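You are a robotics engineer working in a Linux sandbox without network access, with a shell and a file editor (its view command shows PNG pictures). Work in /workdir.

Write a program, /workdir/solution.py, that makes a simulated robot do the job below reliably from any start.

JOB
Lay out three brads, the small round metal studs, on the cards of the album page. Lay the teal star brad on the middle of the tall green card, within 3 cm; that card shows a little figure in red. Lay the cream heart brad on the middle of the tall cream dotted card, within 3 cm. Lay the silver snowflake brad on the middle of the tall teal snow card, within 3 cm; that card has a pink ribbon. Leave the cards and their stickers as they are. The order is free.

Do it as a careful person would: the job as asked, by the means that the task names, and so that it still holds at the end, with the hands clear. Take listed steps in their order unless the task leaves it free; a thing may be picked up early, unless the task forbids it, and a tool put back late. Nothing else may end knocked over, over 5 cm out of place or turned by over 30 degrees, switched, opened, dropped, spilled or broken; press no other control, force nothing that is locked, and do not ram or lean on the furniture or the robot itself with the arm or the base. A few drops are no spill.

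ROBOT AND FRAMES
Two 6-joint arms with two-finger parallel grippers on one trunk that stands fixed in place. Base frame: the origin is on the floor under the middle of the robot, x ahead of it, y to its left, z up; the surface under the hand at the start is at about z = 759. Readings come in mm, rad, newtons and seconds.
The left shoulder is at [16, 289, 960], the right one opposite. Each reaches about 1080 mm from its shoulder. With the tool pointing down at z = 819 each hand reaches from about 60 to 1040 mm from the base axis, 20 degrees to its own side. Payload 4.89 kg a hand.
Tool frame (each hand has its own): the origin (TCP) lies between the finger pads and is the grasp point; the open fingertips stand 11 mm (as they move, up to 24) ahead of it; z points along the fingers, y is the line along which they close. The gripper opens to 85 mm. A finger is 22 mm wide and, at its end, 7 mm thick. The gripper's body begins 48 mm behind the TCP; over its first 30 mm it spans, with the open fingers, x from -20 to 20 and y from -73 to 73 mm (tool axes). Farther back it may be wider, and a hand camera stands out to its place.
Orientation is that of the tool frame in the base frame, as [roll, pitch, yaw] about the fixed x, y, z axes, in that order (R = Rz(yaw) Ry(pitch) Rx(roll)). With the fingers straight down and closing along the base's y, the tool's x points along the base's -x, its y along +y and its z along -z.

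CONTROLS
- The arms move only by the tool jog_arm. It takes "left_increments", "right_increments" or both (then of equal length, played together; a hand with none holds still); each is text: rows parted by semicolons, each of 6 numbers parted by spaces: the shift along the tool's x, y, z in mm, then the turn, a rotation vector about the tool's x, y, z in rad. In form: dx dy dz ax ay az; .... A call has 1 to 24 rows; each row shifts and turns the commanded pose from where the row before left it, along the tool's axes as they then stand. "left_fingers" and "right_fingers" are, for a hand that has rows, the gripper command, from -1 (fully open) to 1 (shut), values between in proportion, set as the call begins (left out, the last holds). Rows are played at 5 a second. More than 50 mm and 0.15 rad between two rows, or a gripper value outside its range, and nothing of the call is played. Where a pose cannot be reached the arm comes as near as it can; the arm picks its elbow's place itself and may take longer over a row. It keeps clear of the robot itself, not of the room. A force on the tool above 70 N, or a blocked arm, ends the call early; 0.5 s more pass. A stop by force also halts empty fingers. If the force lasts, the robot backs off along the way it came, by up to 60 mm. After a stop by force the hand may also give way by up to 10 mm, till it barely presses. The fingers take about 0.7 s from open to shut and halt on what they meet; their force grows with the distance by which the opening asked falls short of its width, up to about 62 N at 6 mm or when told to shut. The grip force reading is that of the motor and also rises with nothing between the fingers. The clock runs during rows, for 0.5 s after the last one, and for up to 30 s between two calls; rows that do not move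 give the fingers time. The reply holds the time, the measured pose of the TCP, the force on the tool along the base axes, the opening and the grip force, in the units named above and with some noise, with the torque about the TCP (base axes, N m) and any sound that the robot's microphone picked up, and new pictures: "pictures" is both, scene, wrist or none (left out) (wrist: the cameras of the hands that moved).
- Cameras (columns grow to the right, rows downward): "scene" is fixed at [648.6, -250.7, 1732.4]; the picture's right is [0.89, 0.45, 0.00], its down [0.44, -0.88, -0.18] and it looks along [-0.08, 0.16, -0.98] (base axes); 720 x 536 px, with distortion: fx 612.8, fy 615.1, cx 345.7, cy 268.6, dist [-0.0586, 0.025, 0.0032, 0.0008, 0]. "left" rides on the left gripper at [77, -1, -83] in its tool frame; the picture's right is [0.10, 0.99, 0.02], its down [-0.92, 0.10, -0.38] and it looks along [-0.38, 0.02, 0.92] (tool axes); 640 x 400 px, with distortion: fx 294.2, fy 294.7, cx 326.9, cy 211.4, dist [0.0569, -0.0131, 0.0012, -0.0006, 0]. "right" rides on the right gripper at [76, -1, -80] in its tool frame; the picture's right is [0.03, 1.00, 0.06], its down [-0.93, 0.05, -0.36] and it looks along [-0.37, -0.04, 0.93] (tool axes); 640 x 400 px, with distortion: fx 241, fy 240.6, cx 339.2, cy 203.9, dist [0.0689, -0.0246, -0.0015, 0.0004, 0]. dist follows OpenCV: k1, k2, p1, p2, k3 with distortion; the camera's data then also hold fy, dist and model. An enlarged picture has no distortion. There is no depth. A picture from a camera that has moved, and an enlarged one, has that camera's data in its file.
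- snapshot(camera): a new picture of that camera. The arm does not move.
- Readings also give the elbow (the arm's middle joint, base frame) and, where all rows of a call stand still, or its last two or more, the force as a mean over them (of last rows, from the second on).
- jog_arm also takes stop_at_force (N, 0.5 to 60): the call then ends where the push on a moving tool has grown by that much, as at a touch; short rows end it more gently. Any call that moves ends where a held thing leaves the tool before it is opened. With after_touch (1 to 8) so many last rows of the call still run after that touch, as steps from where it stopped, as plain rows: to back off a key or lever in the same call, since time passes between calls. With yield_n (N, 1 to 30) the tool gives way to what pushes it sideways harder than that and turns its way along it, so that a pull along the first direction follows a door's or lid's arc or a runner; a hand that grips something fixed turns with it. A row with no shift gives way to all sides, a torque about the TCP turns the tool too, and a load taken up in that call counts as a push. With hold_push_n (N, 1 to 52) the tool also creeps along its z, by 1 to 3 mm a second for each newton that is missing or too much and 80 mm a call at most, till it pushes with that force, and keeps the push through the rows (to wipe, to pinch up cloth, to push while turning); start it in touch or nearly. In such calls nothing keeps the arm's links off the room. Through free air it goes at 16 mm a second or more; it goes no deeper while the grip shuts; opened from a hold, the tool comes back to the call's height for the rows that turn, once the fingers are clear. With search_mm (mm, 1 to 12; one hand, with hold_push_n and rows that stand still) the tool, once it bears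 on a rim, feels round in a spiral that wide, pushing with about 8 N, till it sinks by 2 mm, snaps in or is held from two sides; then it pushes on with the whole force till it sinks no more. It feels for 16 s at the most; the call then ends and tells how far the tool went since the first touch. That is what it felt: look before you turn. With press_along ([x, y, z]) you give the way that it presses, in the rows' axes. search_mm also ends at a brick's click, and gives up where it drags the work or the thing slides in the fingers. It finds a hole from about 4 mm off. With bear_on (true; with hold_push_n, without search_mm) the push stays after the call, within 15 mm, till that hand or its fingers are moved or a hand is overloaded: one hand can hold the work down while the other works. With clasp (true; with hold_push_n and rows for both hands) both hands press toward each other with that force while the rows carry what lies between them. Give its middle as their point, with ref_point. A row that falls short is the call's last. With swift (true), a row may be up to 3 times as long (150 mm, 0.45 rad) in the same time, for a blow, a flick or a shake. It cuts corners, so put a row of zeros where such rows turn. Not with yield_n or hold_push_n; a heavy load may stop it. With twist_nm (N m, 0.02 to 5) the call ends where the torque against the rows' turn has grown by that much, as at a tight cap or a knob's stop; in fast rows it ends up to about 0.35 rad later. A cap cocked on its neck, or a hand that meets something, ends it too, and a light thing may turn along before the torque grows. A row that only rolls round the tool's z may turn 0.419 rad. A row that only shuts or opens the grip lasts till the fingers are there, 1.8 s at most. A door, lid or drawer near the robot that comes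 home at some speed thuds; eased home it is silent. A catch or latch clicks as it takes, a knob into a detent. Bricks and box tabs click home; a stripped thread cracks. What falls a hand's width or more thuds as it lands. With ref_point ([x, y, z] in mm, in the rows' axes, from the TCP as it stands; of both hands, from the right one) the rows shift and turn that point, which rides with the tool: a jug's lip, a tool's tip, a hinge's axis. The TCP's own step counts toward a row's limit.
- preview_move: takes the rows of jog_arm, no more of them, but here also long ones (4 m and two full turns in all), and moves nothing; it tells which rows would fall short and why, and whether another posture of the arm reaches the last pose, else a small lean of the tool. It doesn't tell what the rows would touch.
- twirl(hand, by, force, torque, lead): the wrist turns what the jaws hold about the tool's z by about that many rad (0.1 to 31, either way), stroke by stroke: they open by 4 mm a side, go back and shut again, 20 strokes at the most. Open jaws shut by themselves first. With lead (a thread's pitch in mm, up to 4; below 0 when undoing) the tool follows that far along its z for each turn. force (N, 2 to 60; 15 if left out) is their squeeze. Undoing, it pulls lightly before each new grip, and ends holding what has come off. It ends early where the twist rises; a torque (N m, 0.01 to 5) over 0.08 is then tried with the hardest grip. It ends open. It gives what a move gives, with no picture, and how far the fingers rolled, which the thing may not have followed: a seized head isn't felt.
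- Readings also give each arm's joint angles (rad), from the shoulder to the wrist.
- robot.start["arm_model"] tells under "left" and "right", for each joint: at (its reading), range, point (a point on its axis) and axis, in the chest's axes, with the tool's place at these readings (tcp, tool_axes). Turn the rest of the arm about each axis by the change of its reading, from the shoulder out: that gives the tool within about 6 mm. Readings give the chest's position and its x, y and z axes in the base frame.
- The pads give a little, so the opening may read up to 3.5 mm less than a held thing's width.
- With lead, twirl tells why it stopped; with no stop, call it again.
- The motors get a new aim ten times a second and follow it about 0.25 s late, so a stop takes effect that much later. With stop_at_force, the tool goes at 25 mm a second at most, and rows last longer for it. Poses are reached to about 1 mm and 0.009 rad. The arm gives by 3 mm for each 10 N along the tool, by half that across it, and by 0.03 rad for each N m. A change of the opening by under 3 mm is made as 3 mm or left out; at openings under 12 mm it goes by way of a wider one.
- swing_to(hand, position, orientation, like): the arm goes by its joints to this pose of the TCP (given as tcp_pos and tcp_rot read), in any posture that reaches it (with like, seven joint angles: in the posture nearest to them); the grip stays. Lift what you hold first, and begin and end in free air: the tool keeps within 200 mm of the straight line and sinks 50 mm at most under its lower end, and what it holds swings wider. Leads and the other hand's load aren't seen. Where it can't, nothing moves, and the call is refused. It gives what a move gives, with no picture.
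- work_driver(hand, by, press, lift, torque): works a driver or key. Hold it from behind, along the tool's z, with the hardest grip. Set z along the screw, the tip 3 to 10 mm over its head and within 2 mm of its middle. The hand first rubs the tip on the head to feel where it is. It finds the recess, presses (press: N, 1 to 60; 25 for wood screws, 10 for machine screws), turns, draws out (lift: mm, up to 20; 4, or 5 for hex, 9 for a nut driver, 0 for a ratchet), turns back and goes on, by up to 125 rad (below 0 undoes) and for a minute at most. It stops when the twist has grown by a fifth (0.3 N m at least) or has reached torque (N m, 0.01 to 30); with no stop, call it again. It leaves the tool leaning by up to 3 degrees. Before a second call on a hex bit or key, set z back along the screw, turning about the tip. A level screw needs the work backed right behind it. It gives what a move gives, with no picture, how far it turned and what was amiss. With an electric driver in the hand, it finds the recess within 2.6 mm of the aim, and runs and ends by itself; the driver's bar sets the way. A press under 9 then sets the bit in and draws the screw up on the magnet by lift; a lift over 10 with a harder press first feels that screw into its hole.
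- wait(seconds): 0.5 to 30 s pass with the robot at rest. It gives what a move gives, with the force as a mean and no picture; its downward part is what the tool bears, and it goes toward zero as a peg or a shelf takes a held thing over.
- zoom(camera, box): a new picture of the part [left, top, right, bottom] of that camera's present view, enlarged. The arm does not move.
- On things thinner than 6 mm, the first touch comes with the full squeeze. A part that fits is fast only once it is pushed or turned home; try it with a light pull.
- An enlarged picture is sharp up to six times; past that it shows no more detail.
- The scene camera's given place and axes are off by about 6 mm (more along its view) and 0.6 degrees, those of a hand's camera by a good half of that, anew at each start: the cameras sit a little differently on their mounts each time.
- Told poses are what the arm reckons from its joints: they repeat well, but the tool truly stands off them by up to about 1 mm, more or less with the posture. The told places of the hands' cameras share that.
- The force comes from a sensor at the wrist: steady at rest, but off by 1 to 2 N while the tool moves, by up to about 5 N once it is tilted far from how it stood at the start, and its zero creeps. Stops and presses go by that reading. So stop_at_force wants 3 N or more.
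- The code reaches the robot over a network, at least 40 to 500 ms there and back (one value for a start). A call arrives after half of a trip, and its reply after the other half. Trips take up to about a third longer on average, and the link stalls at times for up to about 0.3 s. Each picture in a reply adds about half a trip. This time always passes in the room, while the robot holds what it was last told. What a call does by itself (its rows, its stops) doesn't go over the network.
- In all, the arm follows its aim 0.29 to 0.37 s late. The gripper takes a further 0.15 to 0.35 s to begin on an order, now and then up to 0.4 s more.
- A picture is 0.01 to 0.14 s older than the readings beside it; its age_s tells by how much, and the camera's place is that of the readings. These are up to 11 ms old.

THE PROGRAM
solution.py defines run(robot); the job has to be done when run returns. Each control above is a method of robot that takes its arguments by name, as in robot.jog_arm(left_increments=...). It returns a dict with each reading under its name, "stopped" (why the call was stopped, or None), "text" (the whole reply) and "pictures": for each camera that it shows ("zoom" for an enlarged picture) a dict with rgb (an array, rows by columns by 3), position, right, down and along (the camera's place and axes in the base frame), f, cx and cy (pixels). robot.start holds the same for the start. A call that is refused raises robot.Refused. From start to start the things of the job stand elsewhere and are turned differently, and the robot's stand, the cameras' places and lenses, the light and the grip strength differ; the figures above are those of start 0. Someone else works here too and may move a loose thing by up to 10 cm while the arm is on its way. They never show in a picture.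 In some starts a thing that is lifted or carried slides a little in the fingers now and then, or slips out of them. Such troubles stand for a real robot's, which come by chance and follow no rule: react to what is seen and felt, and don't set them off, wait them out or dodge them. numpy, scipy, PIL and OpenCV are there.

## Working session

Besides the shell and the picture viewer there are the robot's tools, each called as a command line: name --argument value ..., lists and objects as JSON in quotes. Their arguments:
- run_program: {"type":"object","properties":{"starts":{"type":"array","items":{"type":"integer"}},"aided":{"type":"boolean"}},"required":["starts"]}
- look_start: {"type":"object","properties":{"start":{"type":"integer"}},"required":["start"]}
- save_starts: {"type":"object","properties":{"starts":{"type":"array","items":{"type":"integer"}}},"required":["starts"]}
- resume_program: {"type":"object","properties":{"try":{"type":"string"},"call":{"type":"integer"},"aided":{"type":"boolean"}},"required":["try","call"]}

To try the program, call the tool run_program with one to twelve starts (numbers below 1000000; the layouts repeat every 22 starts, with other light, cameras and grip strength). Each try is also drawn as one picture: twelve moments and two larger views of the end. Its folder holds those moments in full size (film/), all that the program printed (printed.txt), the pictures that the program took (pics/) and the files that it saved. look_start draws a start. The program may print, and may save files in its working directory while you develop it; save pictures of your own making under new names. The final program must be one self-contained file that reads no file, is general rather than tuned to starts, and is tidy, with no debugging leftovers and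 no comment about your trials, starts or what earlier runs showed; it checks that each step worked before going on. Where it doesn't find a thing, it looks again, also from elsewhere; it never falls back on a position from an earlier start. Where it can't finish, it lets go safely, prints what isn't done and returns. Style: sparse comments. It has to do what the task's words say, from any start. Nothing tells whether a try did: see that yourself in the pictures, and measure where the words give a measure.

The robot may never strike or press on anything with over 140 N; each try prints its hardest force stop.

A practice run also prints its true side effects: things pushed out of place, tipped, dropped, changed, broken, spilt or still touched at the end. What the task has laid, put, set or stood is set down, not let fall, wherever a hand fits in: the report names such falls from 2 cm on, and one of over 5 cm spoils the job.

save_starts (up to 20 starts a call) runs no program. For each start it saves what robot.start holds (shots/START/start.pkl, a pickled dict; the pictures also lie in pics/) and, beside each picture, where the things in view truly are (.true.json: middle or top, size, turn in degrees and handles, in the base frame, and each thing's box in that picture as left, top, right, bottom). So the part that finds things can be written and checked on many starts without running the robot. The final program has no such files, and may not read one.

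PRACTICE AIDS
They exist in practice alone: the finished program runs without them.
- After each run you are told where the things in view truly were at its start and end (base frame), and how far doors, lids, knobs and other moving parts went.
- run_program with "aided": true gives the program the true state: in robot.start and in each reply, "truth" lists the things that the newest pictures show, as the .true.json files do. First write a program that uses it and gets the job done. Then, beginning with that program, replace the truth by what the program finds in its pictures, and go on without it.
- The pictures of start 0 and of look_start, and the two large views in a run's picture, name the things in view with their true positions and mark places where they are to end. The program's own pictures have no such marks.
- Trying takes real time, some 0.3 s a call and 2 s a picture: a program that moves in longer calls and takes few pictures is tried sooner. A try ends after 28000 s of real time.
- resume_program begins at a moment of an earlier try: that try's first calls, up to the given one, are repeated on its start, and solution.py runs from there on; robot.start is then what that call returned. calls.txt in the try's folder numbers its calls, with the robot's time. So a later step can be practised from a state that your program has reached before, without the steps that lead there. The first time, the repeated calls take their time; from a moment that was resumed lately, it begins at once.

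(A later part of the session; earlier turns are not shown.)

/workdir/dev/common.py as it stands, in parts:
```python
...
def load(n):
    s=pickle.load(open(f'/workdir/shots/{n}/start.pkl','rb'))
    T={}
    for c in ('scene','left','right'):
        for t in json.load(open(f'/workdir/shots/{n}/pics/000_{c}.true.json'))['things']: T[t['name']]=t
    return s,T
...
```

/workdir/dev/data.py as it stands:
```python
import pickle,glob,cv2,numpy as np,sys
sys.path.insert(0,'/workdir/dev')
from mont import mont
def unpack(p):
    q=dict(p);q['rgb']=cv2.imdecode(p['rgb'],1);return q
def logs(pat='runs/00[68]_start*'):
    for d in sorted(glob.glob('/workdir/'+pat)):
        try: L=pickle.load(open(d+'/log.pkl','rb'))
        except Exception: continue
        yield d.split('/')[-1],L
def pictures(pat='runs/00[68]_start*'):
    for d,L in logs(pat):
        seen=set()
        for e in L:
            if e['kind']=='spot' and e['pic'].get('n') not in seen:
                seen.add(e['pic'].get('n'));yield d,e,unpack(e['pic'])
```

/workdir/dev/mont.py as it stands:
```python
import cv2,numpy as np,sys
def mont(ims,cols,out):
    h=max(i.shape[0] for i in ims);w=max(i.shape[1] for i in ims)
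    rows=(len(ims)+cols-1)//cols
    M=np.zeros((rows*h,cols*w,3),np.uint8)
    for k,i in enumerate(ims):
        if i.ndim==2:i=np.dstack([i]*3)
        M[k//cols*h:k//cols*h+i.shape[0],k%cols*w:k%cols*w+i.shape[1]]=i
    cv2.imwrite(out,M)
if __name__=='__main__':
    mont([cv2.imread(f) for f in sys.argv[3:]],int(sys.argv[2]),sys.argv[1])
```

run_program --starts '[5,6,10,19,21]' --aided true

```text
start 5: the program ran to its end; ended at 190 s after 109 calls; force stops 0; side effects: none; picture: runs/009_start5/film.png
truly, at the start (base frame, mm): teal star brad middle [589.0, -79.0, 769.0], turned 78.0 degrees; green mouse card middle [703.0, 14.0, 767.0], turned -95.0 degrees; cream heart brad middle [534.0, -251.0, 769.0], turned -141.0 degrees; cream dotted card middle [860.0, 8.0, 767.0], turned -95.0 degrees; silver snowflake brad middle [563.0, -31.0, 769.0], turned 15.0 degrees; teal snow card middle [848.0, -200.0, 767.0], turned -95.0 degrees; white paint cap middle [606.0, -430.0, 846.0], turned -90.0 degrees; green paint bottle middle [606.0, -430.0, 806.0], turned -90.0 degrees; dark grey cap middle [729.0, -347.0, 848.0], turned -95.0 degrees; zigzag border cutout middle [651.0, -307.0, 767.0], turned -95.0 degrees; grey paint bottle middle [729.0, -347.0, 808.0], turned -95.0 degrees; frosted snowflake middle [619.0, -260.0, 766.0], turned -95.0 degrees; red tip cap middle [701.0, -173.0, 889.0], turned -95.0 degrees; white paper label middle [694.0, -334.0, 766.0], turned -95.0 degrees; large backing scrap middle [677.0, -284.0, 766.0], turned -95.0 degrees; blue bell cutout middle [682.0, -289.0, 767.0], turned -95.0 degrees
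truly, at the end (base frame, mm): teal star brad middle [708.0, 9.0, 770.0], turned 3.0 degrees; green mouse card middle [703.0, 14.0, 767.0], turned -95.0 degrees; cream heart brad middle [861.0, 0.0, 770.0], turned 173.0 degrees; cream dotted card middle [860.0, 8.0, 767.0], turned -95.0 degrees; silver snowflake brad middle [850.0, -203.0, 770.0], turned -6.0 degrees; teal snow card middle [848.0, -200.0, 767.0], turned -95.0 degrees; white paint cap middle [606.0, -430.0, 846.0], turned -90.0 degrees; inner red case latch middle [600.0, 351.0, 787.0], turned to -0.0 degrees (shut 0.0, open 80.0); green paint bottle middle [606.0, -430.0, 806.0], turned -90.0 degrees; circle punch lever middle [527.0, -588.0, 824.0], turned to -15.0 degrees (shut -15.0, open 1.0); frosted snowflake middle [619.0, -260.0, 766.0], turned -95.0 degrees; circle punch ram middle [527.0, -589.0, 802.0], slid to -13.6 (shut -14.0, open 2.0); yellow circle punch middle [527.0, -587.0, 790.0], turned 13.0 degrees; zigzag border cutout middle [651.0, -307.0, 767.0], turned -95.0 degrees; yellow square cutout middle [646.0, -250.0, 767.0], turned -95.0 degrees; masking tape roll middle [608.0, 132.0, 776.0], turned -95.0 degrees
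truly, parts that move: inner red case latch turns from 0 (shut) to 80 (open) degrees: -0 at the start, -0 to -0 on the way, -0 at the end; circle punch lever turns from -15 (shut) to 1 (open) degrees: -15 at the start, -15 to -15 on the way, -15 at the end; teal star brad long prong turns from 0 (shut) to 90 (open) degrees: 90 at the start, 90 to 90.2 on the way, 90.2 at the end; silver snowflake brad long prong turns from 0 (shut) to 90 (open) degrees: 90 at the start, 90 to 90.4 on the way, 90.4 at the end; teal star brad short prong turns from 0 (shut) to 90 (open) degrees: 90 at the start, 90 to 90.8 on the way, 90.8 at the end; silver snowflake brad short prong turns from 0 (shut) to 90 (open) degrees: 90 at the start, 90 to 90.3 on the way, 90.3 at the end; cream heart brad long prong turns from 0 (shut) to 90 (open) degrees: 90 at the start, 90 to 90.7 on the way, 90.7 at the end; cream heart brad short prong turns from 0 (shut) to 90 (open) degrees: 90 at the start, 90 to 90.1 on the way, 90.1 at the end
The teal star brad lies on the middle of the green card.
The cream heart brad lies on the middle of the cream dotted card.
The silver snowflake brad lies on the middle of the teal snow card.

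start 6: the program ran to its end; ended at 2917 s after 1436 calls; force stops 0; side effects: none; picture: runs/009_start6/film.png
truly, at the start (base frame, mm): teal star brad middle [599.0, -209.0, 773.0], turned 67.0 degrees; green mouse card middle [742.0, 32.0, 771.0], turned -92.0 degrees; cream heart brad middle [617.0, -104.0, 773.0], turned -51.0 degrees; cream dotted card middle [898.0, 34.0, 771.0], turned -92.0 degrees; silver snowflake brad middle [615.0, -162.0, 773.0], turned -9.0 degrees; teal snow card middle [898.0, -175.0, 771.0], turned -92.0 degrees; white paint cap middle [681.0, -417.0, 850.0], turned -111.0 degrees; dark grey cap middle [786.0, -327.0, 852.0], turned -92.0 degrees; green paint bottle middle [681.0, -417.0, 811.0], turned -111.0 degrees; red tip cap middle [749.0, -155.0, 893.0], turned -92.0 degrees; grey paint bottle middle [786.0, -327.0, 813.0], turned -92.0 degrees; zigzag border cutout middle [706.0, -292.0, 771.0], turned -92.0 degrees; frosted snowflake middle [672.0, -246.0, 770.0], turned -92.0 degrees; white paper label middle [750.0, -316.0, 771.0], turned -92.0 degrees; large backing scrap middle [730.0, -268.0, 770.0], turned -92.0 degrees; blue bell cutout middle [736.0, -272.0, 771.0], turned -92.0 degrees
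truly, at the end (base frame, mm): teal star brad middle [740.0, 34.0, 774.0], turned 2.0 degrees; green mouse card middle [742.0, 32.0, 771.0], turned -92.0 degrees; cream heart brad middle [893.0, 31.0, 774.0], turned -12.0 degrees; cream dotted card middle [898.0, 34.0, 771.0], turned -92.0 degrees; silver snowflake brad middle [605.0, -110.0, 773.0], turned 82.0 degrees; teal snow card middle [898.0, -175.0, 771.0], turned -92.0 degrees; inner red case latch middle [623.0, 364.0, 791.0], turned to -0.0 degrees (shut 0.0, open 80.0); white paint cap middle [681.0, -417.0, 850.0], turned -111.0 degrees; circle punch lever middle [625.0, -554.0, 828.0], turned to -15.0 degrees (shut -15.0, open 1.0); green paint bottle middle [681.0, -417.0, 811.0], turned -111.0 degrees; masking tape roll middle [641.0, 144.0, 780.0], turned -92.0 degrees; frosted snowflake middle [672.0, -246.0, 770.0], turned -92.0 degrees; circle punch ram middle [625.0, -555.0, 806.0], slid to -13.6 (shut -14.0, open 2.0)
truly, parts that move: inner red case latch turns from 0 (shut) to 80 (open) degrees: -0 at the start, -0 to -0 on the way, -0 at the end; circle punch lever turns from -15 (shut) to 1 (open) degrees: -15 at the start, -15 to -15 on the way, -15 at the end; circle punch ram slides from -14 (shut) to 2 (open) mm: -13.6 at the start, -13.6 to -13.6 on the way, -13.6 at the end; teal star brad long prong turns from 0 (shut) to 90 (open) degrees: 90 at the start, 90 to 90.1 on the way, 90.1 at the end; silver snowflake brad long prong turns from 0 (shut) to 90 (open) degrees: 90 at the start, 90 to 90 on the way, 90 at the end; cream heart brad short prong turns from 0 (shut) to 90 (open) degrees: 90 at the start, 90 to 94.2 on the way, 94.2 at the end; cream heart brad long prong turns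 from 0 (shut) to 90 (open) degrees: 90 at the start, 90 to 90 on the way, 90 at the end; teal star brad short prong turns from 0 (shut) to 90 (open) degrees: 90 at the start, 90 to 90.9 on the way, 90.9 at the end
silver snowflake brad: stopped in row 5 (right hand): the held thing left the tool; the commanded pose is now the measured one
silver snowflake brad: the silver snowflake brad is not where it was
silver snowflake brad: the silver snowflake brad is not to be seen
silver snowflake brad: the silver snowflake brad is not to be seen
silver snowflake brad: the silver snowflake brad is not to be seen
silver snowflake brad: the silver snowflake brad is not to be seen
silver snowflake brad: the silver snowflake brad is not to be seen
silver snowflake brad: the silver snowflake brad is not to be seen
silver snowflake brad: the silver snowflake brad is not to be seen
silver snowflake brad: the silver snowflake brad is not to be seen
silver snowflake brad: the silver snowflake brad is not to be seen
silver snowflake brad: the silver snowflake brad is not to be seen
The teal star brad lies on the middle of the green card.
The cream heart brad lies on the middle of the cream dotted card.
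Not done: the silver snowflake brad was not seen lying on the middle of the teal snow card.

start 10: the program ran to its end; ended at 494 s after 336 calls; force stops 0; side effects: sticker tree was pushed out of place; card teal was pushed out of place; picture: runs/009_start10/film.png
truly, at the start (base frame, mm): teal star brad middle [649.0, -4.0, 755.0], turned 72.0 degrees; green mouse card middle [725.0, 142.0, 753.0], turned -83.0 degrees; cream heart brad middle [606.0, 21.0, 755.0], turned 150.0 degrees; cream dotted card middle [879.0, 168.0, 753.0], turned -83.0 degrees; silver snowflake brad middle [598.0, -140.0, 755.0], turned -24.0 degrees; teal snow card middle [912.0, -37.0, 753.0], turned -83.0 degrees; small frosted pot middle [700.0, 302.0, 765.0], turned -83.0 degrees; tiny holly cutout middle [708.0, 272.0, 753.0], turned -83.0 degrees; white backing sliver middle [729.0, 259.0, 753.0], turned -83.0 degrees; white backing sliver middle [715.0, 246.0, 753.0], turned -83.0 degrees; white backing sliver middle [755.0, 261.0, 753.0], turned -83.0 degrees; white backing sliver middle [765.0, 260.0, 753.0], turned -83.0 degrees; gingham paper scrap middle [738.0, 330.0, 753.0], turned -83.0 degrees; scalloped sticker middle [774.0, 183.0, 754.0], turned -83.0 degrees; tiny holly cutout middle [700.0, 359.0, 751.0], turned -83.0 degrees; masking tape roll middle [608.0, 237.0, 762.0], turned -83.0 degrees
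truly, at the end (base frame, mm): teal star brad middle [718.0, 145.0, 756.0], turned 25.0 degrees; green mouse card middle [726.0, 142.0, 753.0], turned -83.0 degrees; cream heart brad middle [872.0, 169.0, 756.0], turned -180.0 degrees; cream dotted card middle [879.0, 168.0, 753.0], turned -83.0 degrees; silver snowflake brad middle [936.0, -27.0, 759.0], turned 45.0 degrees; teal snow card middle [927.0, -58.0, 753.0], turned -114.0 degrees; inner red case latch middle [547.0, 445.0, 775.0], turned to -0.0 degrees (shut 0.0, open 80.0); white paint cap middle [644.0, -335.0, 833.0], turned -55.0 degrees; masking tape roll middle [608.0, 237.0, 762.0], turned -83.0 degrees; green paint bottle middle [644.0, -335.0, 793.0], turned -55.0 degrees; circle punch lever middle [690.0, -395.0, 811.0], turned to -15.0 degrees (shut -15.0, open 1.0); circle punch ram middle [689.0, -396.0, 788.0], slid to -13.6 (shut -14.0, open 2.0); white foam dot middle [603.0, 107.0, 753.0], turned -83.0 degrees
truly, parts that move: circle punch lever turns from -15 (shut) to 1 (open) degrees: -15 at the start, -15 to -15 on the way, -15 at the end; circle punch ram slides from -14 (shut) to 2 (open) mm: -13.6 at the start, -13.6 to -13.6 on the way, -13.6 at the end; inner red case latch turns from 0 (shut) to 80 (open) degrees: -0 at the start, -0 to -0 on the way, -0 at the end; cream heart brad long prong turns from 0 (shut) to 90 (open) degrees: 90 at the start, 90 to 90.1 on the way, 90.1 at the end; cream heart brad short prong turns from 0 (shut) to 90 (open) degrees: 90 at the start, 90 to 91 on the way, 91 at the end; teal star brad long prong turns from 0 (shut) to 90 (open) degrees: 90 at the start, 90 to 90.6 on the way, 90.6 at the end; teal star brad short prong turns from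 0 (shut) to 90 (open) degrees: 90 at the start, 90 to 90 on the way, 90 at the end; silver snowflake brad long prong turns from 0 (shut) to 90 (open) degrees: 90 at the start, 90 to 90.3 on the way, 90.3 at the end
silver snowflake brad: the silver snowflake brad has moved
silver snowflake brad: stopped in row 12 (right hand): the held thing left the tool; the commanded pose is now the measured one
silver snowflake brad: stopped in row 4 (right hand): the held thing left the tool; the commanded pose is now the measured one
silver snowflake brad: the fingers missed the silver snowflake brad
silver snowflake brad: the fingers missed the silver snowflake brad
silver snowflake brad: the fingers missed the silver snowflake brad
silver snowflake brad: the fingers missed the silver snowflake brad
silver snowflake brad: the fingers missed the silver snowflake brad
silver snowflake brad: the fingers missed the silver snowflake brad
silver snowflake brad: the silver snowflake brad is not where it was
silver snowflake brad: the silver snowflake brad is not where it was
silver snowflake brad: the silver snowflake brad is not where it was
The teal star brad lies on the middle of the green card.
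The cream heart brad lies on the middle of the cream dotted card.
Not done: the silver snowflake brad was not seen lying on the middle of the teal snow card.

start 19: the program ran to its end; ended at 257 s after 149 calls; force stops 0; side effects: none; picture: runs/009_start19/film.png
truly, at the start (base frame, mm): teal star brad middle [571.0, -156.0, 758.0], turned -53.0 degrees; green mouse card middle [743.0, 87.0, 756.0], turned -92.0 degrees; cream heart brad middle [621.0, -165.0, 758.0], turned 110.0 degrees; cream dotted card middle [899.0, 91.0, 756.0], turned -92.0 degrees; silver snowflake brad middle [599.0, -233.0, 758.0], turned 119.0 degrees; teal snow card middle [901.0, -117.0, 756.0], turned -92.0 degrees; white paint cap middle [624.0, -361.0, 836.0], turned -108.0 degrees; white foam dot middle [616.0, 71.0, 756.0], turned -92.0 degrees; green paint bottle middle [624.0, -361.0, 796.0], turned -108.0 degrees; circle punch lever middle [581.0, -431.0, 813.0], turned to -15.0 degrees (shut -15.0, open 1.0); masking tape roll middle [640.0, 199.0, 765.0], turned -92.0 degrees; dark grey cap middle [791.0, -272.0, 838.0], turned -92.0 degrees; yellow circle punch middle [581.0, -430.0, 780.0], turned 44.0 degrees; zigzag border cutout middle [710.0, -237.0, 756.0], turned -92.0 degrees; frosted snowflake middle [676.0, -192.0, 756.0], turned -92.0 degrees; gold christmas card middle [706.0, -14.0, 756.0], turned -92.0 degrees
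truly, at the end (base frame, mm): teal star brad middle [747.0, 90.0, 759.0], turned 4.0 degrees; green mouse card middle [743.0, 87.0, 756.0], turned -92.0 degrees; cream heart brad middle [902.0, 91.0, 759.0], turned -179.0 degrees; cream dotted card middle [899.0, 91.0, 756.0], turned -92.0 degrees; silver snowflake brad middle [908.0, -114.0, 759.0], turned 180.0 degrees; teal snow card middle [901.0, -117.0, 756.0], turned -92.0 degrees; circle punch lever middle [581.0, -431.0, 813.0], turned to -15.0 degrees (shut -15.0, open 1.0); white paint cap middle [624.0, -361.0, 836.0], turned -108.0 degrees; circle punch ram middle [582.0, -432.0, 791.0], slid to -13.6 (shut -14.0, open 2.0); yellow circle punch middle [581.0, -430.0, 780.0], turned 44.0 degrees; green paint bottle middle [624.0, -361.0, 796.0], turned -108.0 degrees; inner red case latch middle [624.0, 420.0, 776.0], turned to -0.0 degrees (shut 0.0, open 80.0); masking tape roll middle [640.0, 199.0, 765.0], turned -92.0 degrees
truly, parts that move: circle punch lever turns from -15 (shut) to 1 (open) degrees: -15 at the start, -15 to -15 on the way, -15 at the end; inner red case latch turns from 0 (shut) to 80 (open) degrees: -0 at the start, -0 to -0 on the way, -0 at the end; cream heart brad short prong turns from 0 (shut) to 90 (open) degrees: 90 at the start, 90 to 90.5 on the way, 90.5 at the end; cream heart brad long prong turns from 0 (shut) to 90 (open) degrees: 90 at the start, 90 to 90.4 on the way, 90.4 at the end; silver snowflake brad long prong turns from 0 (shut) to 90 (open) degrees: 90 at the start, 90 to 90.2 on the way, 90.2 at the end; silver snowflake brad short prong turns from 0 (shut) to 90 (open) degrees: 90 at the start, 90 to 90.7 on the way, 90.7 at the end; teal star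 brad short prong turns from 0 (shut) to 90 (open) degrees: 90 at the start, 90 to 91.1 on the way, 91.1 at the end; teal star brad long prong turns from 0 (shut) to 90 (open) degrees: 90 at the start, 90 to 90.2 on the way, 90.2 at the end
teal star brad: stopped in row 7 (left hand): the held thing left the tool; the commanded pose is now the measured one
silver snowflake brad: the hand felt no surface
The teal star brad lies on the middle of the green card.
The cream heart brad lies on the middle of the cream dotted card.
The silver snowflake brad lies on the middle of the teal snow card.

start 21: the program ran to its end; ended at 199 s after 108 calls; force stops 0; side effects: none; picture: runs/009_start21/film.png
truly, at the start (base frame, mm): teal star brad middle [661.0, -186.0, 773.0], turned -91.0 degrees; green mouse card middle [728.0, 143.0, 771.0], turned -84.0 degrees; cream heart brad middle [560.0, 47.0, 773.0], turned 22.0 degrees; cream dotted card middle [883.0, 168.0, 771.0], turned -84.0 degrees; silver snowflake brad middle [596.0, -200.0, 773.0], turned -136.0 degrees; teal snow card middle [913.0, -38.0, 771.0], turned -84.0 degrees; white paint cap middle [653.0, -310.0, 850.0], turned -72.0 degrees; green paint bottle middle [653.0, -310.0, 811.0], turned -72.0 degrees; circle punch lever middle [703.0, -443.0, 828.0], turned to -15.0 degrees (shut -15.0, open 1.0); dark grey cap middle [825.0, -206.0, 852.0], turned -84.0 degrees; masking tape roll middle [612.0, 240.0, 780.0], turned -84.0 degrees; eraser middle [755.0, -328.0, 774.0], turned 11.0 degrees; small frosted pot middle [705.0, 304.0, 783.0], turned -84.0 degrees; circle punch ram middle [704.0, -444.0, 806.0], slid to -13.6 (shut -14.0, open 2.0); tiny holly cutout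 middle [648.0, 354.0, 769.0], turned -36.0 degrees; yellow circle punch middle [702.0, -442.0, 795.0], turned 37.0 degrees
truly, at the end (base frame, mm): teal star brad middle [732.0, 143.0, 774.0], turned -176.0 degrees; green mouse card middle [728.0, 143.0, 771.0], turned -84.0 degrees; cream heart brad middle [883.0, 168.0, 774.0], turned 4.0 degrees; cream dotted card middle [883.0, 168.0, 771.0], turned -84.0 degrees; silver snowflake brad middle [914.0, -37.0, 774.0], turned -147.0 degrees; teal snow card middle [913.0, -37.0, 771.0], turned -84.0 degrees; inner red case latch middle [557.0, 451.0, 792.0], turned to -0.0 degrees (shut 0.0, open 80.0); white paint cap middle [653.0, -310.0, 850.0], turned -72.0 degrees; masking tape roll middle [612.0, 240.0, 780.0], turned -84.0 degrees; green paint bottle middle [653.0, -310.0, 811.0], turned -72.0 degrees; tiny holly cutout middle [648.0, 354.0, 769.0], turned -36.0 degrees; white foam dot middle [605.0, 110.0, 771.0], turned -84.0 degrees
truly, parts that move: circle punch lever turns from -15 (shut) to 1 (open) degrees: -15 at the start, -15 to -15 on the way, -15 at the end; circle punch ram slides from -14 (shut) to 2 (open) mm: -13.6 at the start, -13.6 to -13.6 on the way, -13.6 at the end; inner red case latch turns from 0 (shut) to 80 (open) degrees: -0 at the start, -0 to -0 on the way, -0 at the end; cream heart brad long prong turns from 0 (shut) to 90 (open) degrees: 90 at the start, 90 to 90.4 on the way, 90.4 at the end; silver snowflake brad short prong turns from 0 (shut) to 90 (open) degrees: 90 at the start, 90 to 90 on the way, 90 at the end; teal star brad short prong turns from 0 (shut) to 90 (open) degrees: 90 at the start, 90 to 90.1 on the way, 90.1 at the end; teal star brad long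 prong turns from 0 (shut) to 90 (open) degrees: 90 at the start, 90 to 90.1 on the way, 90.1 at the end; silver snowflake brad long prong turns from 0 (shut) to 90 (open) degrees: 90 at the start, 90 to 92.6 on the way, 92.6 at the end
The teal star brad lies on the middle of the green card.
The cream heart brad lies on the middle of the cream dotted card.
The silver snowflake brad lies on the middle of the teal snow card.
```

```bash
cd /workdir; grep -n "left the tool" runs/009_start6/log.txt | head -2; n=$(grep -n "left the tool" runs/009_start6/log.txt | head -1 | cut -d: -f1); sed -n "$((n-8)),$((n+22))p" runs/009_start6/log.txt | cut -c1-170; echo =====10; n=$(grep -n "left the tool" runs/009_start10/log.txt | head -1 | cut -d: -f1); sed -n "$((n-6)),$((n+85))p" runs/009_start10/log.txt | grep -vE " 2 \[|relief" | cut -c1-150
```

```text
103:86 162.1 right 24 [638.3, -89.7, 819.3] [3.14, 0.0, 2.976] [0.4, -0.5, -0.7] 0.0 39.5 stopped in row 5 (right hand): the held thing left the tool; the comma
81 154.4 right 16 [615.4, -160.9, 792.9] [3.136, 0.002, 2.969] [0.7, -0.6, 0.1] 31.9 0.4 stopped in row 7 (right hand): the force on the tool changed by as muc
82 155.6 right 12 [615.4, -160.9, 792.9] [3.136, 0.002, 2.969] [0.5, -0.5, 0.1] 31.9 0.4 stopped in row 3 (right hand): the force on the tool changed by as muc
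83 156.7 right 1 [615.3, -160.9, 793.8] [3.135, 0.002, 2.969] [0.9, -0.3, -0.6] 31.9 0.0 
84 158.7 right 4 [615.3, -160.9, 793.8] [3.135, 0.002, 2.969] [1.1, -0.1, -0.4] 17.9 50.1 
   TRUTH silver snowflake brad [615.0, -162.0, 798.0] -9.0 0
85 160.4 right 4 [615.8, -161.9, 819.2] [-3.138, -0.003, 2.969] [-0.7, -0.8, -0.4] 17.9 49.8 
  route n 23 room 35 top 36 mid [775. -26. 819.]
   TRUTH silver snowflake brad [605.0, -110.0, 773.0] 82.0 180
86 162.1 right 24 [638.3, -89.7, 819.3] [3.14, 0.0, 2.976] [0.4, -0.5, -0.7] 0.0 39.5 stopped in row 5 (right hand): the held thing left the tool; the comma
87 164.1 right 6 [638.9, -89.5, 948.4] [3.138, 0.002, 2.976] [0.7, 0.6, -1.3] 0.0 39.5 
88 166.2 right 6 [605.0, -119.9, 1119.9] [-3.135, 0.199, 3.14] [0.4, 0.1, -0.6] 85.1 0.0 
90 167.8 right 2 [604.7, -84.4, 1119.6] [3.14, 0.198, -3.136] [-0.3, -0.7, 0.1] 85.1 0.1 
92 169.3 right 2 [605.6, -49.9, 1119.4] [3.139, 0.197, 3.138] [0.0, -0.7, 0.4] 85.1 0.1 
  relief 761.4 3701 132.99897952604383
  card 94 right teal snow card 0.81 [ 907. -169.] err [9. 6.]
  yaw 0.00 room 35 lean 0.00
95 174.1 right 14 [638.6, -89.9, 950.3] [3.14, 0.002, 1.569] [0.6, -0.1, 0.2] 31.9 0.1 
  brads 96 right silver snowflake brad
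  brads 97 right silver snowflake brad
98 178.5 right 14 [320.3, -320.6, 1028.4] [3.137, 0.0, -3.141] [0.7, 0.0, -0.3] 31.9 0.0 
  brads 99 scene None
  brads 100 scene None
  brads 101 scene None
  brads 102 scene None
  brads 103 scene None
  brads 104 scene None | star 0.81 [744.6  20.6] err [  4.6 -13.4]
  brads 105 scene None
  brads 106 scene None | star 0.81 [744.6  20.6] err [  4.6 -13.4]
  brads 107 scene None
  brads 108 scene None
  brads 109 scene None
=====10
   TRUTH silver snowflake brad [600.0, -44.0, 780.0] -31.0 0
102 166.4 right 4 [600.0, -45.3, 802.2] [-3.14, 0.002, 2.527] [0.1, -0.1, -0.6] 18.0 30.7 
  route n 24 room 35 top 19 mid [771.  97. 802.]
   TRUTH silver snowflake brad [810.0, 89.0, 781.0] 85.0 1
103 172.1 right 24 [809.8, 88.4, 802.4] [-3.128, 0.01, -1.739] [-0.4, 0.1, -1.0] 18.0 31.4 
   TRUTH silver snowflake brad [901.0, -9.0, 757.0] 60.0 8
104 175.1 right 14 [904.6, -28.3, 801.5] [-3.113, 0.117, -2.594] [-0.1, 0.6, -0.7] 0.0 24.8 stopped in row 12 (right hand): the held thing left the to
105 177.0 right 6 [903.0, -28.9, 947.5] [-3.084, 0.2, -2.588] [0.5, 0.7, 0.2] 0.0 25.0 
106 178.9 right 6 [902.5, -40.8, 977.1] [3.072, 0.218, 3.135] [0.4, 0.6, -0.4] 84.8 0.1 
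  card 107 right teal snow card 0.85 [910. -43.] err [-3. -3.]
  brads 108 right silver snowflake brad | snowflake 0.38 [900.5 -13. ] err [-0.5 -4. ]
109 182.1 right 10 [594.7, 23.4, 1120.9] [3.141, 0.199, -3.142] [1.0, 0.5, -1.2] 84.8 0.0 
  card 115 right teal snow card 0.80 [908. -41.] err [-5. -1.]
  yaw 0.44 room 35 lean 0.09
116 188.5 right 14 [896.1, -15.1, 946.5] [2.944, -0.059, 1.576] [0.4, 0.1, -1.4] 32.4 0.0 
  brads 117 right silver snowflake brad | snowflake 0.52 [898.5  -9.4] err [-2.5 -0.4]
118 194.2 right 24 [896.0, -15.1, 947.2] [-2.951, 0.094, -1.687] [0.8, 0.2, -0.2] 32.4 0.0 
  brads 120 right silver snowflake brad | snowflake 0.48 [903.7 -10.2] err [ 2.7 -1.2]
  prong [901.1  -9.8] 63 ERR [ 0.1 -0.8] 3
  yaw 1.41 room 35 lean 0.12
121 198.0 right 9 [898.2, -10.8, 800.8] [-3.028, 0.063, -1.73] [1.3, 0.6, 0.0] 32.4 0.0 
  brads 122 right silver snowflake brad | snowflake 0.93 [903.5 -11.4] err [ 2.5 -2.4]
123 201.5 right 16 [898.4, -10.6, 779.5] [-3.028, 0.063, -1.73] [0.4, -0.2, 1.5] 32.4 0.2 stopped in row 14 (right hand): the force on the tool change
124 202.7 right 5 [898.3, -10.6, 779.5] [-3.028, 0.063, -1.73] [0.8, -0.2, 1.4] 32.4 0.0 stopped in row 3 (right hand): the force on the tool changed 
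125 203.6 right 1 [898.2, -10.6, 780.5] [-3.028, 0.063, -1.73] [1.1, 0.0, 0.3] 32.4 0.1 
   TRUTH teal snow card [914.0, -40.0, 756.0] -81.0 2
126 205.7 right 4 [898.6, -10.7, 781.7] [-3.032, 0.058, -1.729] [1.1, -0.2, 2.1] 13.6 30.6 
   TRUTH silver snowflake brad [917.0, -14.0, 760.0] 57.0 12
   TRUTH teal snow card [924.0, -46.0, 755.0] -87.0 3
127 206.8 right 4 [898.3, -10.6, 805.5] [-3.033, 0.059, -1.73] [0.4, 0.1, -0.7] 0.0 22.6 stopped in row 4 (right hand): the held thing left the tool; 
128 208.7 right 6 [896.4, -11.3, 948.0] [-2.948, 0.094, -1.723] [0.4, 0.3, -0.9] 0.0 22.4 
129 213.2 right 18 [319.9, -319.7, 1027.1] [3.136, 0.0, -3.14] [0.6, 0.6, -0.8] 0.0 23.0 
130 216.4 left 13 [723.3, 143.5, 977.2] [-3.14, 0.0, -3.142] [-0.9, -0.5, 0.4] 84.8 0.1 
  card 131 left green card 0.91 [726. 143.] err [-2.  1.]
  brads 132 left teal star brad | star 0.92 [716.8 146.4] err [-3.2  1.4]
133 218.6 left 5 [876.0, 168.6, 977.5] [-3.14, 0.0, -3.142] [0.1, -0.3, 0.4] 84.8 0.1 
  card 134 left cream dotted card 0.76 [878. 169.] err [-3.  2.]
  brads 135 left cream heart brad | heart 0.97 [870.5 170.7] err [-3.5  1.7]
136 222.9 left 16 [319.5, 319.8, 1030.0] [3.138, -0.002, -3.142] [-0.2, -0.4, 0.3] 85.2 0.0 
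137 227.2 right 18 [903.4, -44.6, 976.6] [3.082, 0.208, 3.135] [1.0, 0.2, -0.3] 84.8 0.0 
  card 138 right teal snow card 0.85 [924. -49.] err [ 0. -3.]
  brads 139 right silver snowflake brad | snowflake 0.23 [917.1 -17.4] err [ 0.1 -3.4]
140 230.4 right 10 [594.2, 23.5, 1118.5] [3.142, 0.204, 3.14] [0.4, -0.1, -0.4] 85.2 0.0 
  card 146 right teal snow card 0.79 [922. -47.] err [-2. -1.]
  yaw 0.26 room 35 lean 0.13
147 236.9 right 14 [912.1, -18.4, 946.1] [2.896, -0.076, 1.583] [0.4, 0.9, -0.9] 31.6 0.0 
  brads 148 right silver snowflake brad | snowflake 0.48 [913.9 -15. ] err [-3.1 -1. ]
149 242.6 right 24 [912.0, -18.2, 946.6] [-2.897, 0.106, -1.682] [0.5, 0.3, -0.7] 31.6 0.2 
  brads 151 right silver snowflake brad | snowflake 0.39 [918.7 -13.8] err [1.7 0.2]
  prong [916.3 -14.4] 60 ERR [-0.7 -0.4] 3
  yaw 1.23 room 35 lean 0.17
152 246.6 right 10 [912.4, -15.7, 800.3] [-2.999, 0.099, -1.904] [1.0, 0.5, -0.6] 31.6 0.0 
  brads 153 right silver snowflake brad | snowflake 0.80 [919.5 -14.4] err [ 2.5 -0.4]
   TRUTH silver snowflake brad [916.0, -14.0, 758.0] 56.0 8
154 249.9 right 16 [912.5, -16.0, 780.7] [-2.999, 0.099, -1.904] [0.5, 0.8, 0.7] 31.6 0.1 stopped in row 13 (right hand): the force on the tool change
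155 251.2 right 6 [912.4, -16.0, 780.5] [-3.0, 0.099, -1.904] [0.4, 0.5, 0.8] 31.6 0.0 stopped in row 4 (right hand): the force on the tool changed by
156 252.1 right 1 [912.4, -16.2, 781.3] [-2.999, 0.099, -1.904] [0.4, 0.7, -0.8] 31.6 0.0 
   TRUTH silver snowflake brad [922.0, -16.0, 756.0] 55.0 7
   TRUTH teal snow card [928.0, -49.0, 754.0] -92.0 0
157 254.1 right 4 [912.7, -16.1, 781.3] [-2.999, 0.099, -1.904] [0.5, 0.1, -0.2] 0.0 25.2 stopped in row 4 (right hand): the held thing left the tool;
158 256.0 right 6 [910.3, -16.2, 947.3] [-2.93, 0.153, -1.895] [0.4, 0.3, -1.2] 0.0 25.3 
159 258.9 right 11 [916.0, -49.3, 975.6] [3.067, 0.251, 3.135] [0.3, -0.1, -0.6] 85.2 0.0 
  card 160 right teal snow card 0.88 [926. -51.] err [-2. -2.]
  brads 161 right silver snowflake brad | snowflake 0.25 [921.1 -19.6] err [-0.9 -3.6]
162 262.1 right 10 [593.9, 23.3, 1119.4] [-3.138, 0.202, 3.14] [1.0, 0.7, -0.5] 85.2 0.0 
  card 168 right teal snow card 0.83 [924. -49.] err [-4.  0.]
  yaw 0.26 room 35 lean 0.14
169 268.5 right 14 [914.7, -20.8, 945.5] [2.894, -0.079, 1.583] [1.1, 0.5, 0.1] 31.6 0.0 
  brads 170 right silver snowflake brad | snowflake 0.40 [918.7 -16. ] err [-3.3 -0. ]
171 274.1 right 24 [914.5, -21.1, 945.9] [-2.892, 0.105, -1.684] [0.7, 0.0, -0.5] 32.0 0.1 
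  brads 173 right silver snowflake brad | snowflake 0.55 [923.9 -16.8] err [ 1.9 -0.8]
  prong [921.3 -16.4] 54 ERR [-0.7 -0.4] 0
  yaw 1.14 room 35 lean 0.18
174 278.4 right 11 [917.6, -17.6, 800.4] [-2.999, 0.124, -1.991] [0.3, 0.0, 0.3] 31.6 0.0 
  brads 175 right silver snowflake brad | snowflake 0.91 [923.3 -18.8] err [ 1.3 -2.8]
176 281.7 right 16 [917.8, -16.8, 780.1] [-3.0, 0.124, -1.991] [0.5, 0.6, 1.0] 32.0 0.0 stopped in row 13 (right hand): the force on the tool changed 
177 283.0 right 6 [917.7, -16.9, 780.1] [-3.0, 0.124, -1.991] [0.0, 0.7, 1.7] 32.0 0.6 stopped in row 4 (right hand): the force on the tool changed by
178 283.9 right 1 [917.6, -16.6, 781.0] [-2.999, 0.124, -1.991] [0.3, 0.4, 0.2] 31.6 0.1 
   TRUTH silver snowflake brad [925.0, -18.0, 756.0] 51.0 9
   TRUTH teal snow card [929.0, -52.0, 753.0] -96.0 0
```

```bash
cd /workdir && python - <<'E'
import sys;sys.path.insert(0,'dev')
from mont import *
f=['009_start6/pics/096_zoom','009_start6/pics/099_zoom','009_start10/pics/108_zoom','009_start10/pics/122_zoom','009_start10/pics/153_zoom','009_start10/pics/138_zoom']
mont([cv2.resize(cv2.imread(f'runs/{x}.png'),(560,420)) for x in f],3,'/tmp/a.png')
E
n=$(grep -n "prong" runs/009_start19/log.txt | sed -n 4p | cut -d: -f1); sed -n "$((n)),$((n+32))p" runs/009_start19/log.txt | cut -c1-150; grep relief runs/009_start*/log.txt | awk '{print $1,$3}' | tr '\n' ' ' | sed 's/runs.009_//g;s/.log.txt//g'
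```

```text
  prong [ 599.2 -233.8] 117 ERR [ 0.2 -0.8] -2
  yaw -1.06 room 35 lean 0.00
103 170.9 right 24 [598.8, -234.7, 900.7] [-3.136, -0.002, 2.089] [0.0, 0.6, 1.0] 31.6 0.2 
104 172.5 right 4 [598.8, -234.0, 812.3] [-3.138, -0.002, 2.089] [-0.2, 1.0, 1.1] 31.6 0.1 
  brads 105 right silver snowflake brad | snowflake 0.80 [ 598.8 -228.2] err [-0.2  4.8]
106 176.7 right 16 [598.6, -234.0, 780.6] [-3.138, -0.002, 2.089] [-0.1, 0.8, 1.5] 31.6 0.1 
107 178.6 right 6 [598.4, -234.7, 959.2] [-3.138, -0.002, 2.089] [0.4, 0.4, 0.5] 31.6 0.0 
108 181.4 right 10 [591.8, -56.3, 1131.1] [3.141, 0.204, 3.142] [-0.3, 0.3, 0.1] 85.2 0.1 
110 182.7 right 2 [591.5, -22.0, 1131.2] [3.141, 0.202, 3.142] [0.8, 0.0, 0.3] 85.2 0.1 
112 184.0 right 2 [592.7, 13.0, 1130.8] [-3.135, 0.199, -3.142] [0.4, -0.5, 0.4] 85.2 0.0 
  relief 757.6 3931 133.81609209009568
  card 114 right teal snow card 0.82 [ 908. -114.] err [7. 3.]
  yaw 0.00 room 35 lean 0.00
115 188.4 right 14 [598.1, -227.2, 945.7] [-3.136, -0.005, 1.569] [0.2, 1.1, 1.1] 32.5 0.0 
  brads 116 right silver snowflake brad | snowflake 0.79 [ 602.  -235.4] err [ 3.  -2.4]
117 194.2 right 24 [598.2, -227.2, 945.6] [-3.138, -0.002, -1.698] [0.0, 0.5, 0.7] 32.5 0.0 
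118 195.4 right 2 [598.2, -227.2, 945.6] [-3.138, -0.001, -1.573] [0.3, 0.6, 0.8] 32.5 0.1 
  brads 119 right silver snowflake brad | snowflake 0.89 [ 596.8 -232.6] err [-2.2  0.4]
  prong [ 599.4 -234. ] 117 ERR [ 0.4 -1. ] -2
  yaw -1.06 room 35 lean 0.00
120 201.4 right 24 [599.0, -234.5, 886.2] [-3.142, 0.003, 2.086] [0.2, 0.1, 1.0] 32.5 0.0 
121 202.9 right 4 [599.3, -233.9, 798.3] [-3.141, 0.003, 2.088] [0.0, 0.5, 1.1] 32.5 0.0 
  brads 122 right silver snowflake brad | snowflake 0.78 [ 602.2 -236. ] err [ 3.2 -3. ]
123 206.1 right 16 [599.7, -233.8, 779.5] [3.141, 0.003, 2.086] [0.2, 0.3, 1.1] 32.5 0.2 stopped in row 12 (right hand): the force on the tool changed
124 207.3 right 7 [599.7, -233.7, 779.5] [-3.141, 0.004, 2.088] [0.7, 0.1, 1.0] 32.5 0.0 stopped in row 3 (right hand): the force on the tool changed 
125 208.4 right 1 [599.8, -234.0, 780.5] [-3.141, 0.004, 2.088] [0.6, 0.1, 0.7] 32.5 0.2 
126 210.6 right 4 [599.9, -234.0, 780.5] [-3.141, 0.004, 2.088] [0.5, -0.1, 0.7] 18.0 48.4 
   TRUTH silver snowflake brad [598.0, -233.0, 784.0] 119.0 0
127 212.1 right 4 [598.8, -234.0, 806.0] [-3.14, -0.004, 2.085] [0.1, 0.0, 0.6] 18.0 47.2 
  route n 28 room 32 top 24 mid [699.  18. 806.]
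   TRUTH silver snowflake brad [793.0, 10.0, 784.0] 105.0 1
128 217.8 right 24 [794.2, 9.2, 805.9] [3.136, -0.004, 1.847] [-0.1, 0.0, 0.7] 18.0 47.3 
   TRUTH silver snowflake brad [907.0, -114.0, 784.0] 179.0 0
start10: 760.1 start10: 760.7 start10: 759.6 start10: 759.6 start10: 759.6 start10: 759.0 start10: 759.0 start10: 759.6 start10: 759.0 start10: 759.0 start10: 759.0 start19: 755.1 start19: 756.3 start19: 756.3 start19: 771.1 start19: 757.6 start21: 770.7 start21: 771.3 start21: 771.8 start5: 763.0 start5: 765.8 start5: 767.5 start6: 777.7 start6: 778.2 start6: 759.6 start6: 761.4 [ WARN:0@0.008] global loadsave.cpp:275 findDecoder imread_('runs/009_start6/pics/096_zoom.png'): can't open/read file: check file path/integrity
Traceback (most recent call last):
  File "<stdin>", line 4, in <module>
cv2.error: OpenCV(4.12.0) /io/opencv/modules/imgproc/src/resize.cpp:4208: error: (-215:Assertion failed) !ssize.empty() in function 'resize'
```

View /tmp/a.png

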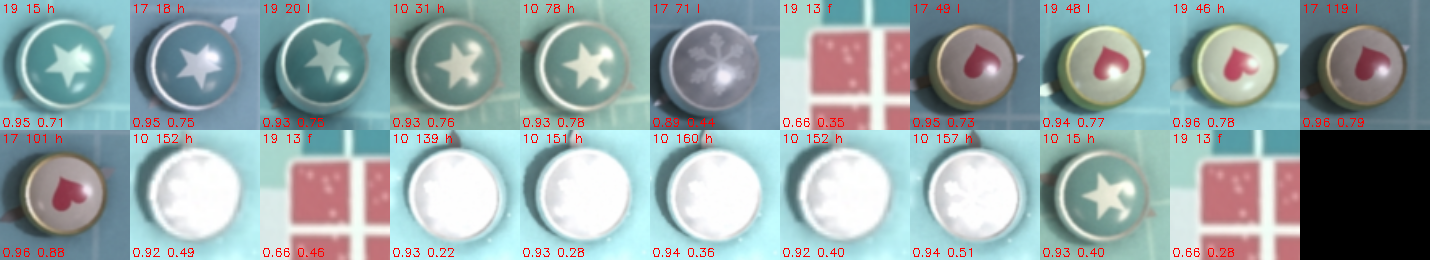

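```bash
cd /workdir/dev && cat > show.py <<'E'
# usage: show.py cols run:n,n run:n ...
from data import *
ims=[]
for a in sys.argv[2:]:
    r,ns=a.split(':');L=pickle.load(open(f'/workdir/runs/{r}/log.pkl','rb'))
    P={}
    for e in L:
        for p in ([e['pic']] if 'pic' in e else e.get('pics',[])): P[p['n']]=p
    for n in ns.split(','):
        im=unpack(P[int(n)])['rgb'][...,::-1];im=cv2.resize(im,(520,int(520*im.shape[0]/im.shape[1])),interpolation=cv2.INTER_AREA)
        cv2.putText(im,f'{r} {n}',(3,14),0,0.5,(0,0,255));ims.append(im)
mont(ims,int(sys.argv[1]),'/tmp/a.png')
E
python show.py 3 009_start6:96,99 009_start10:108,122,153,138
```

```text
(no output)
```

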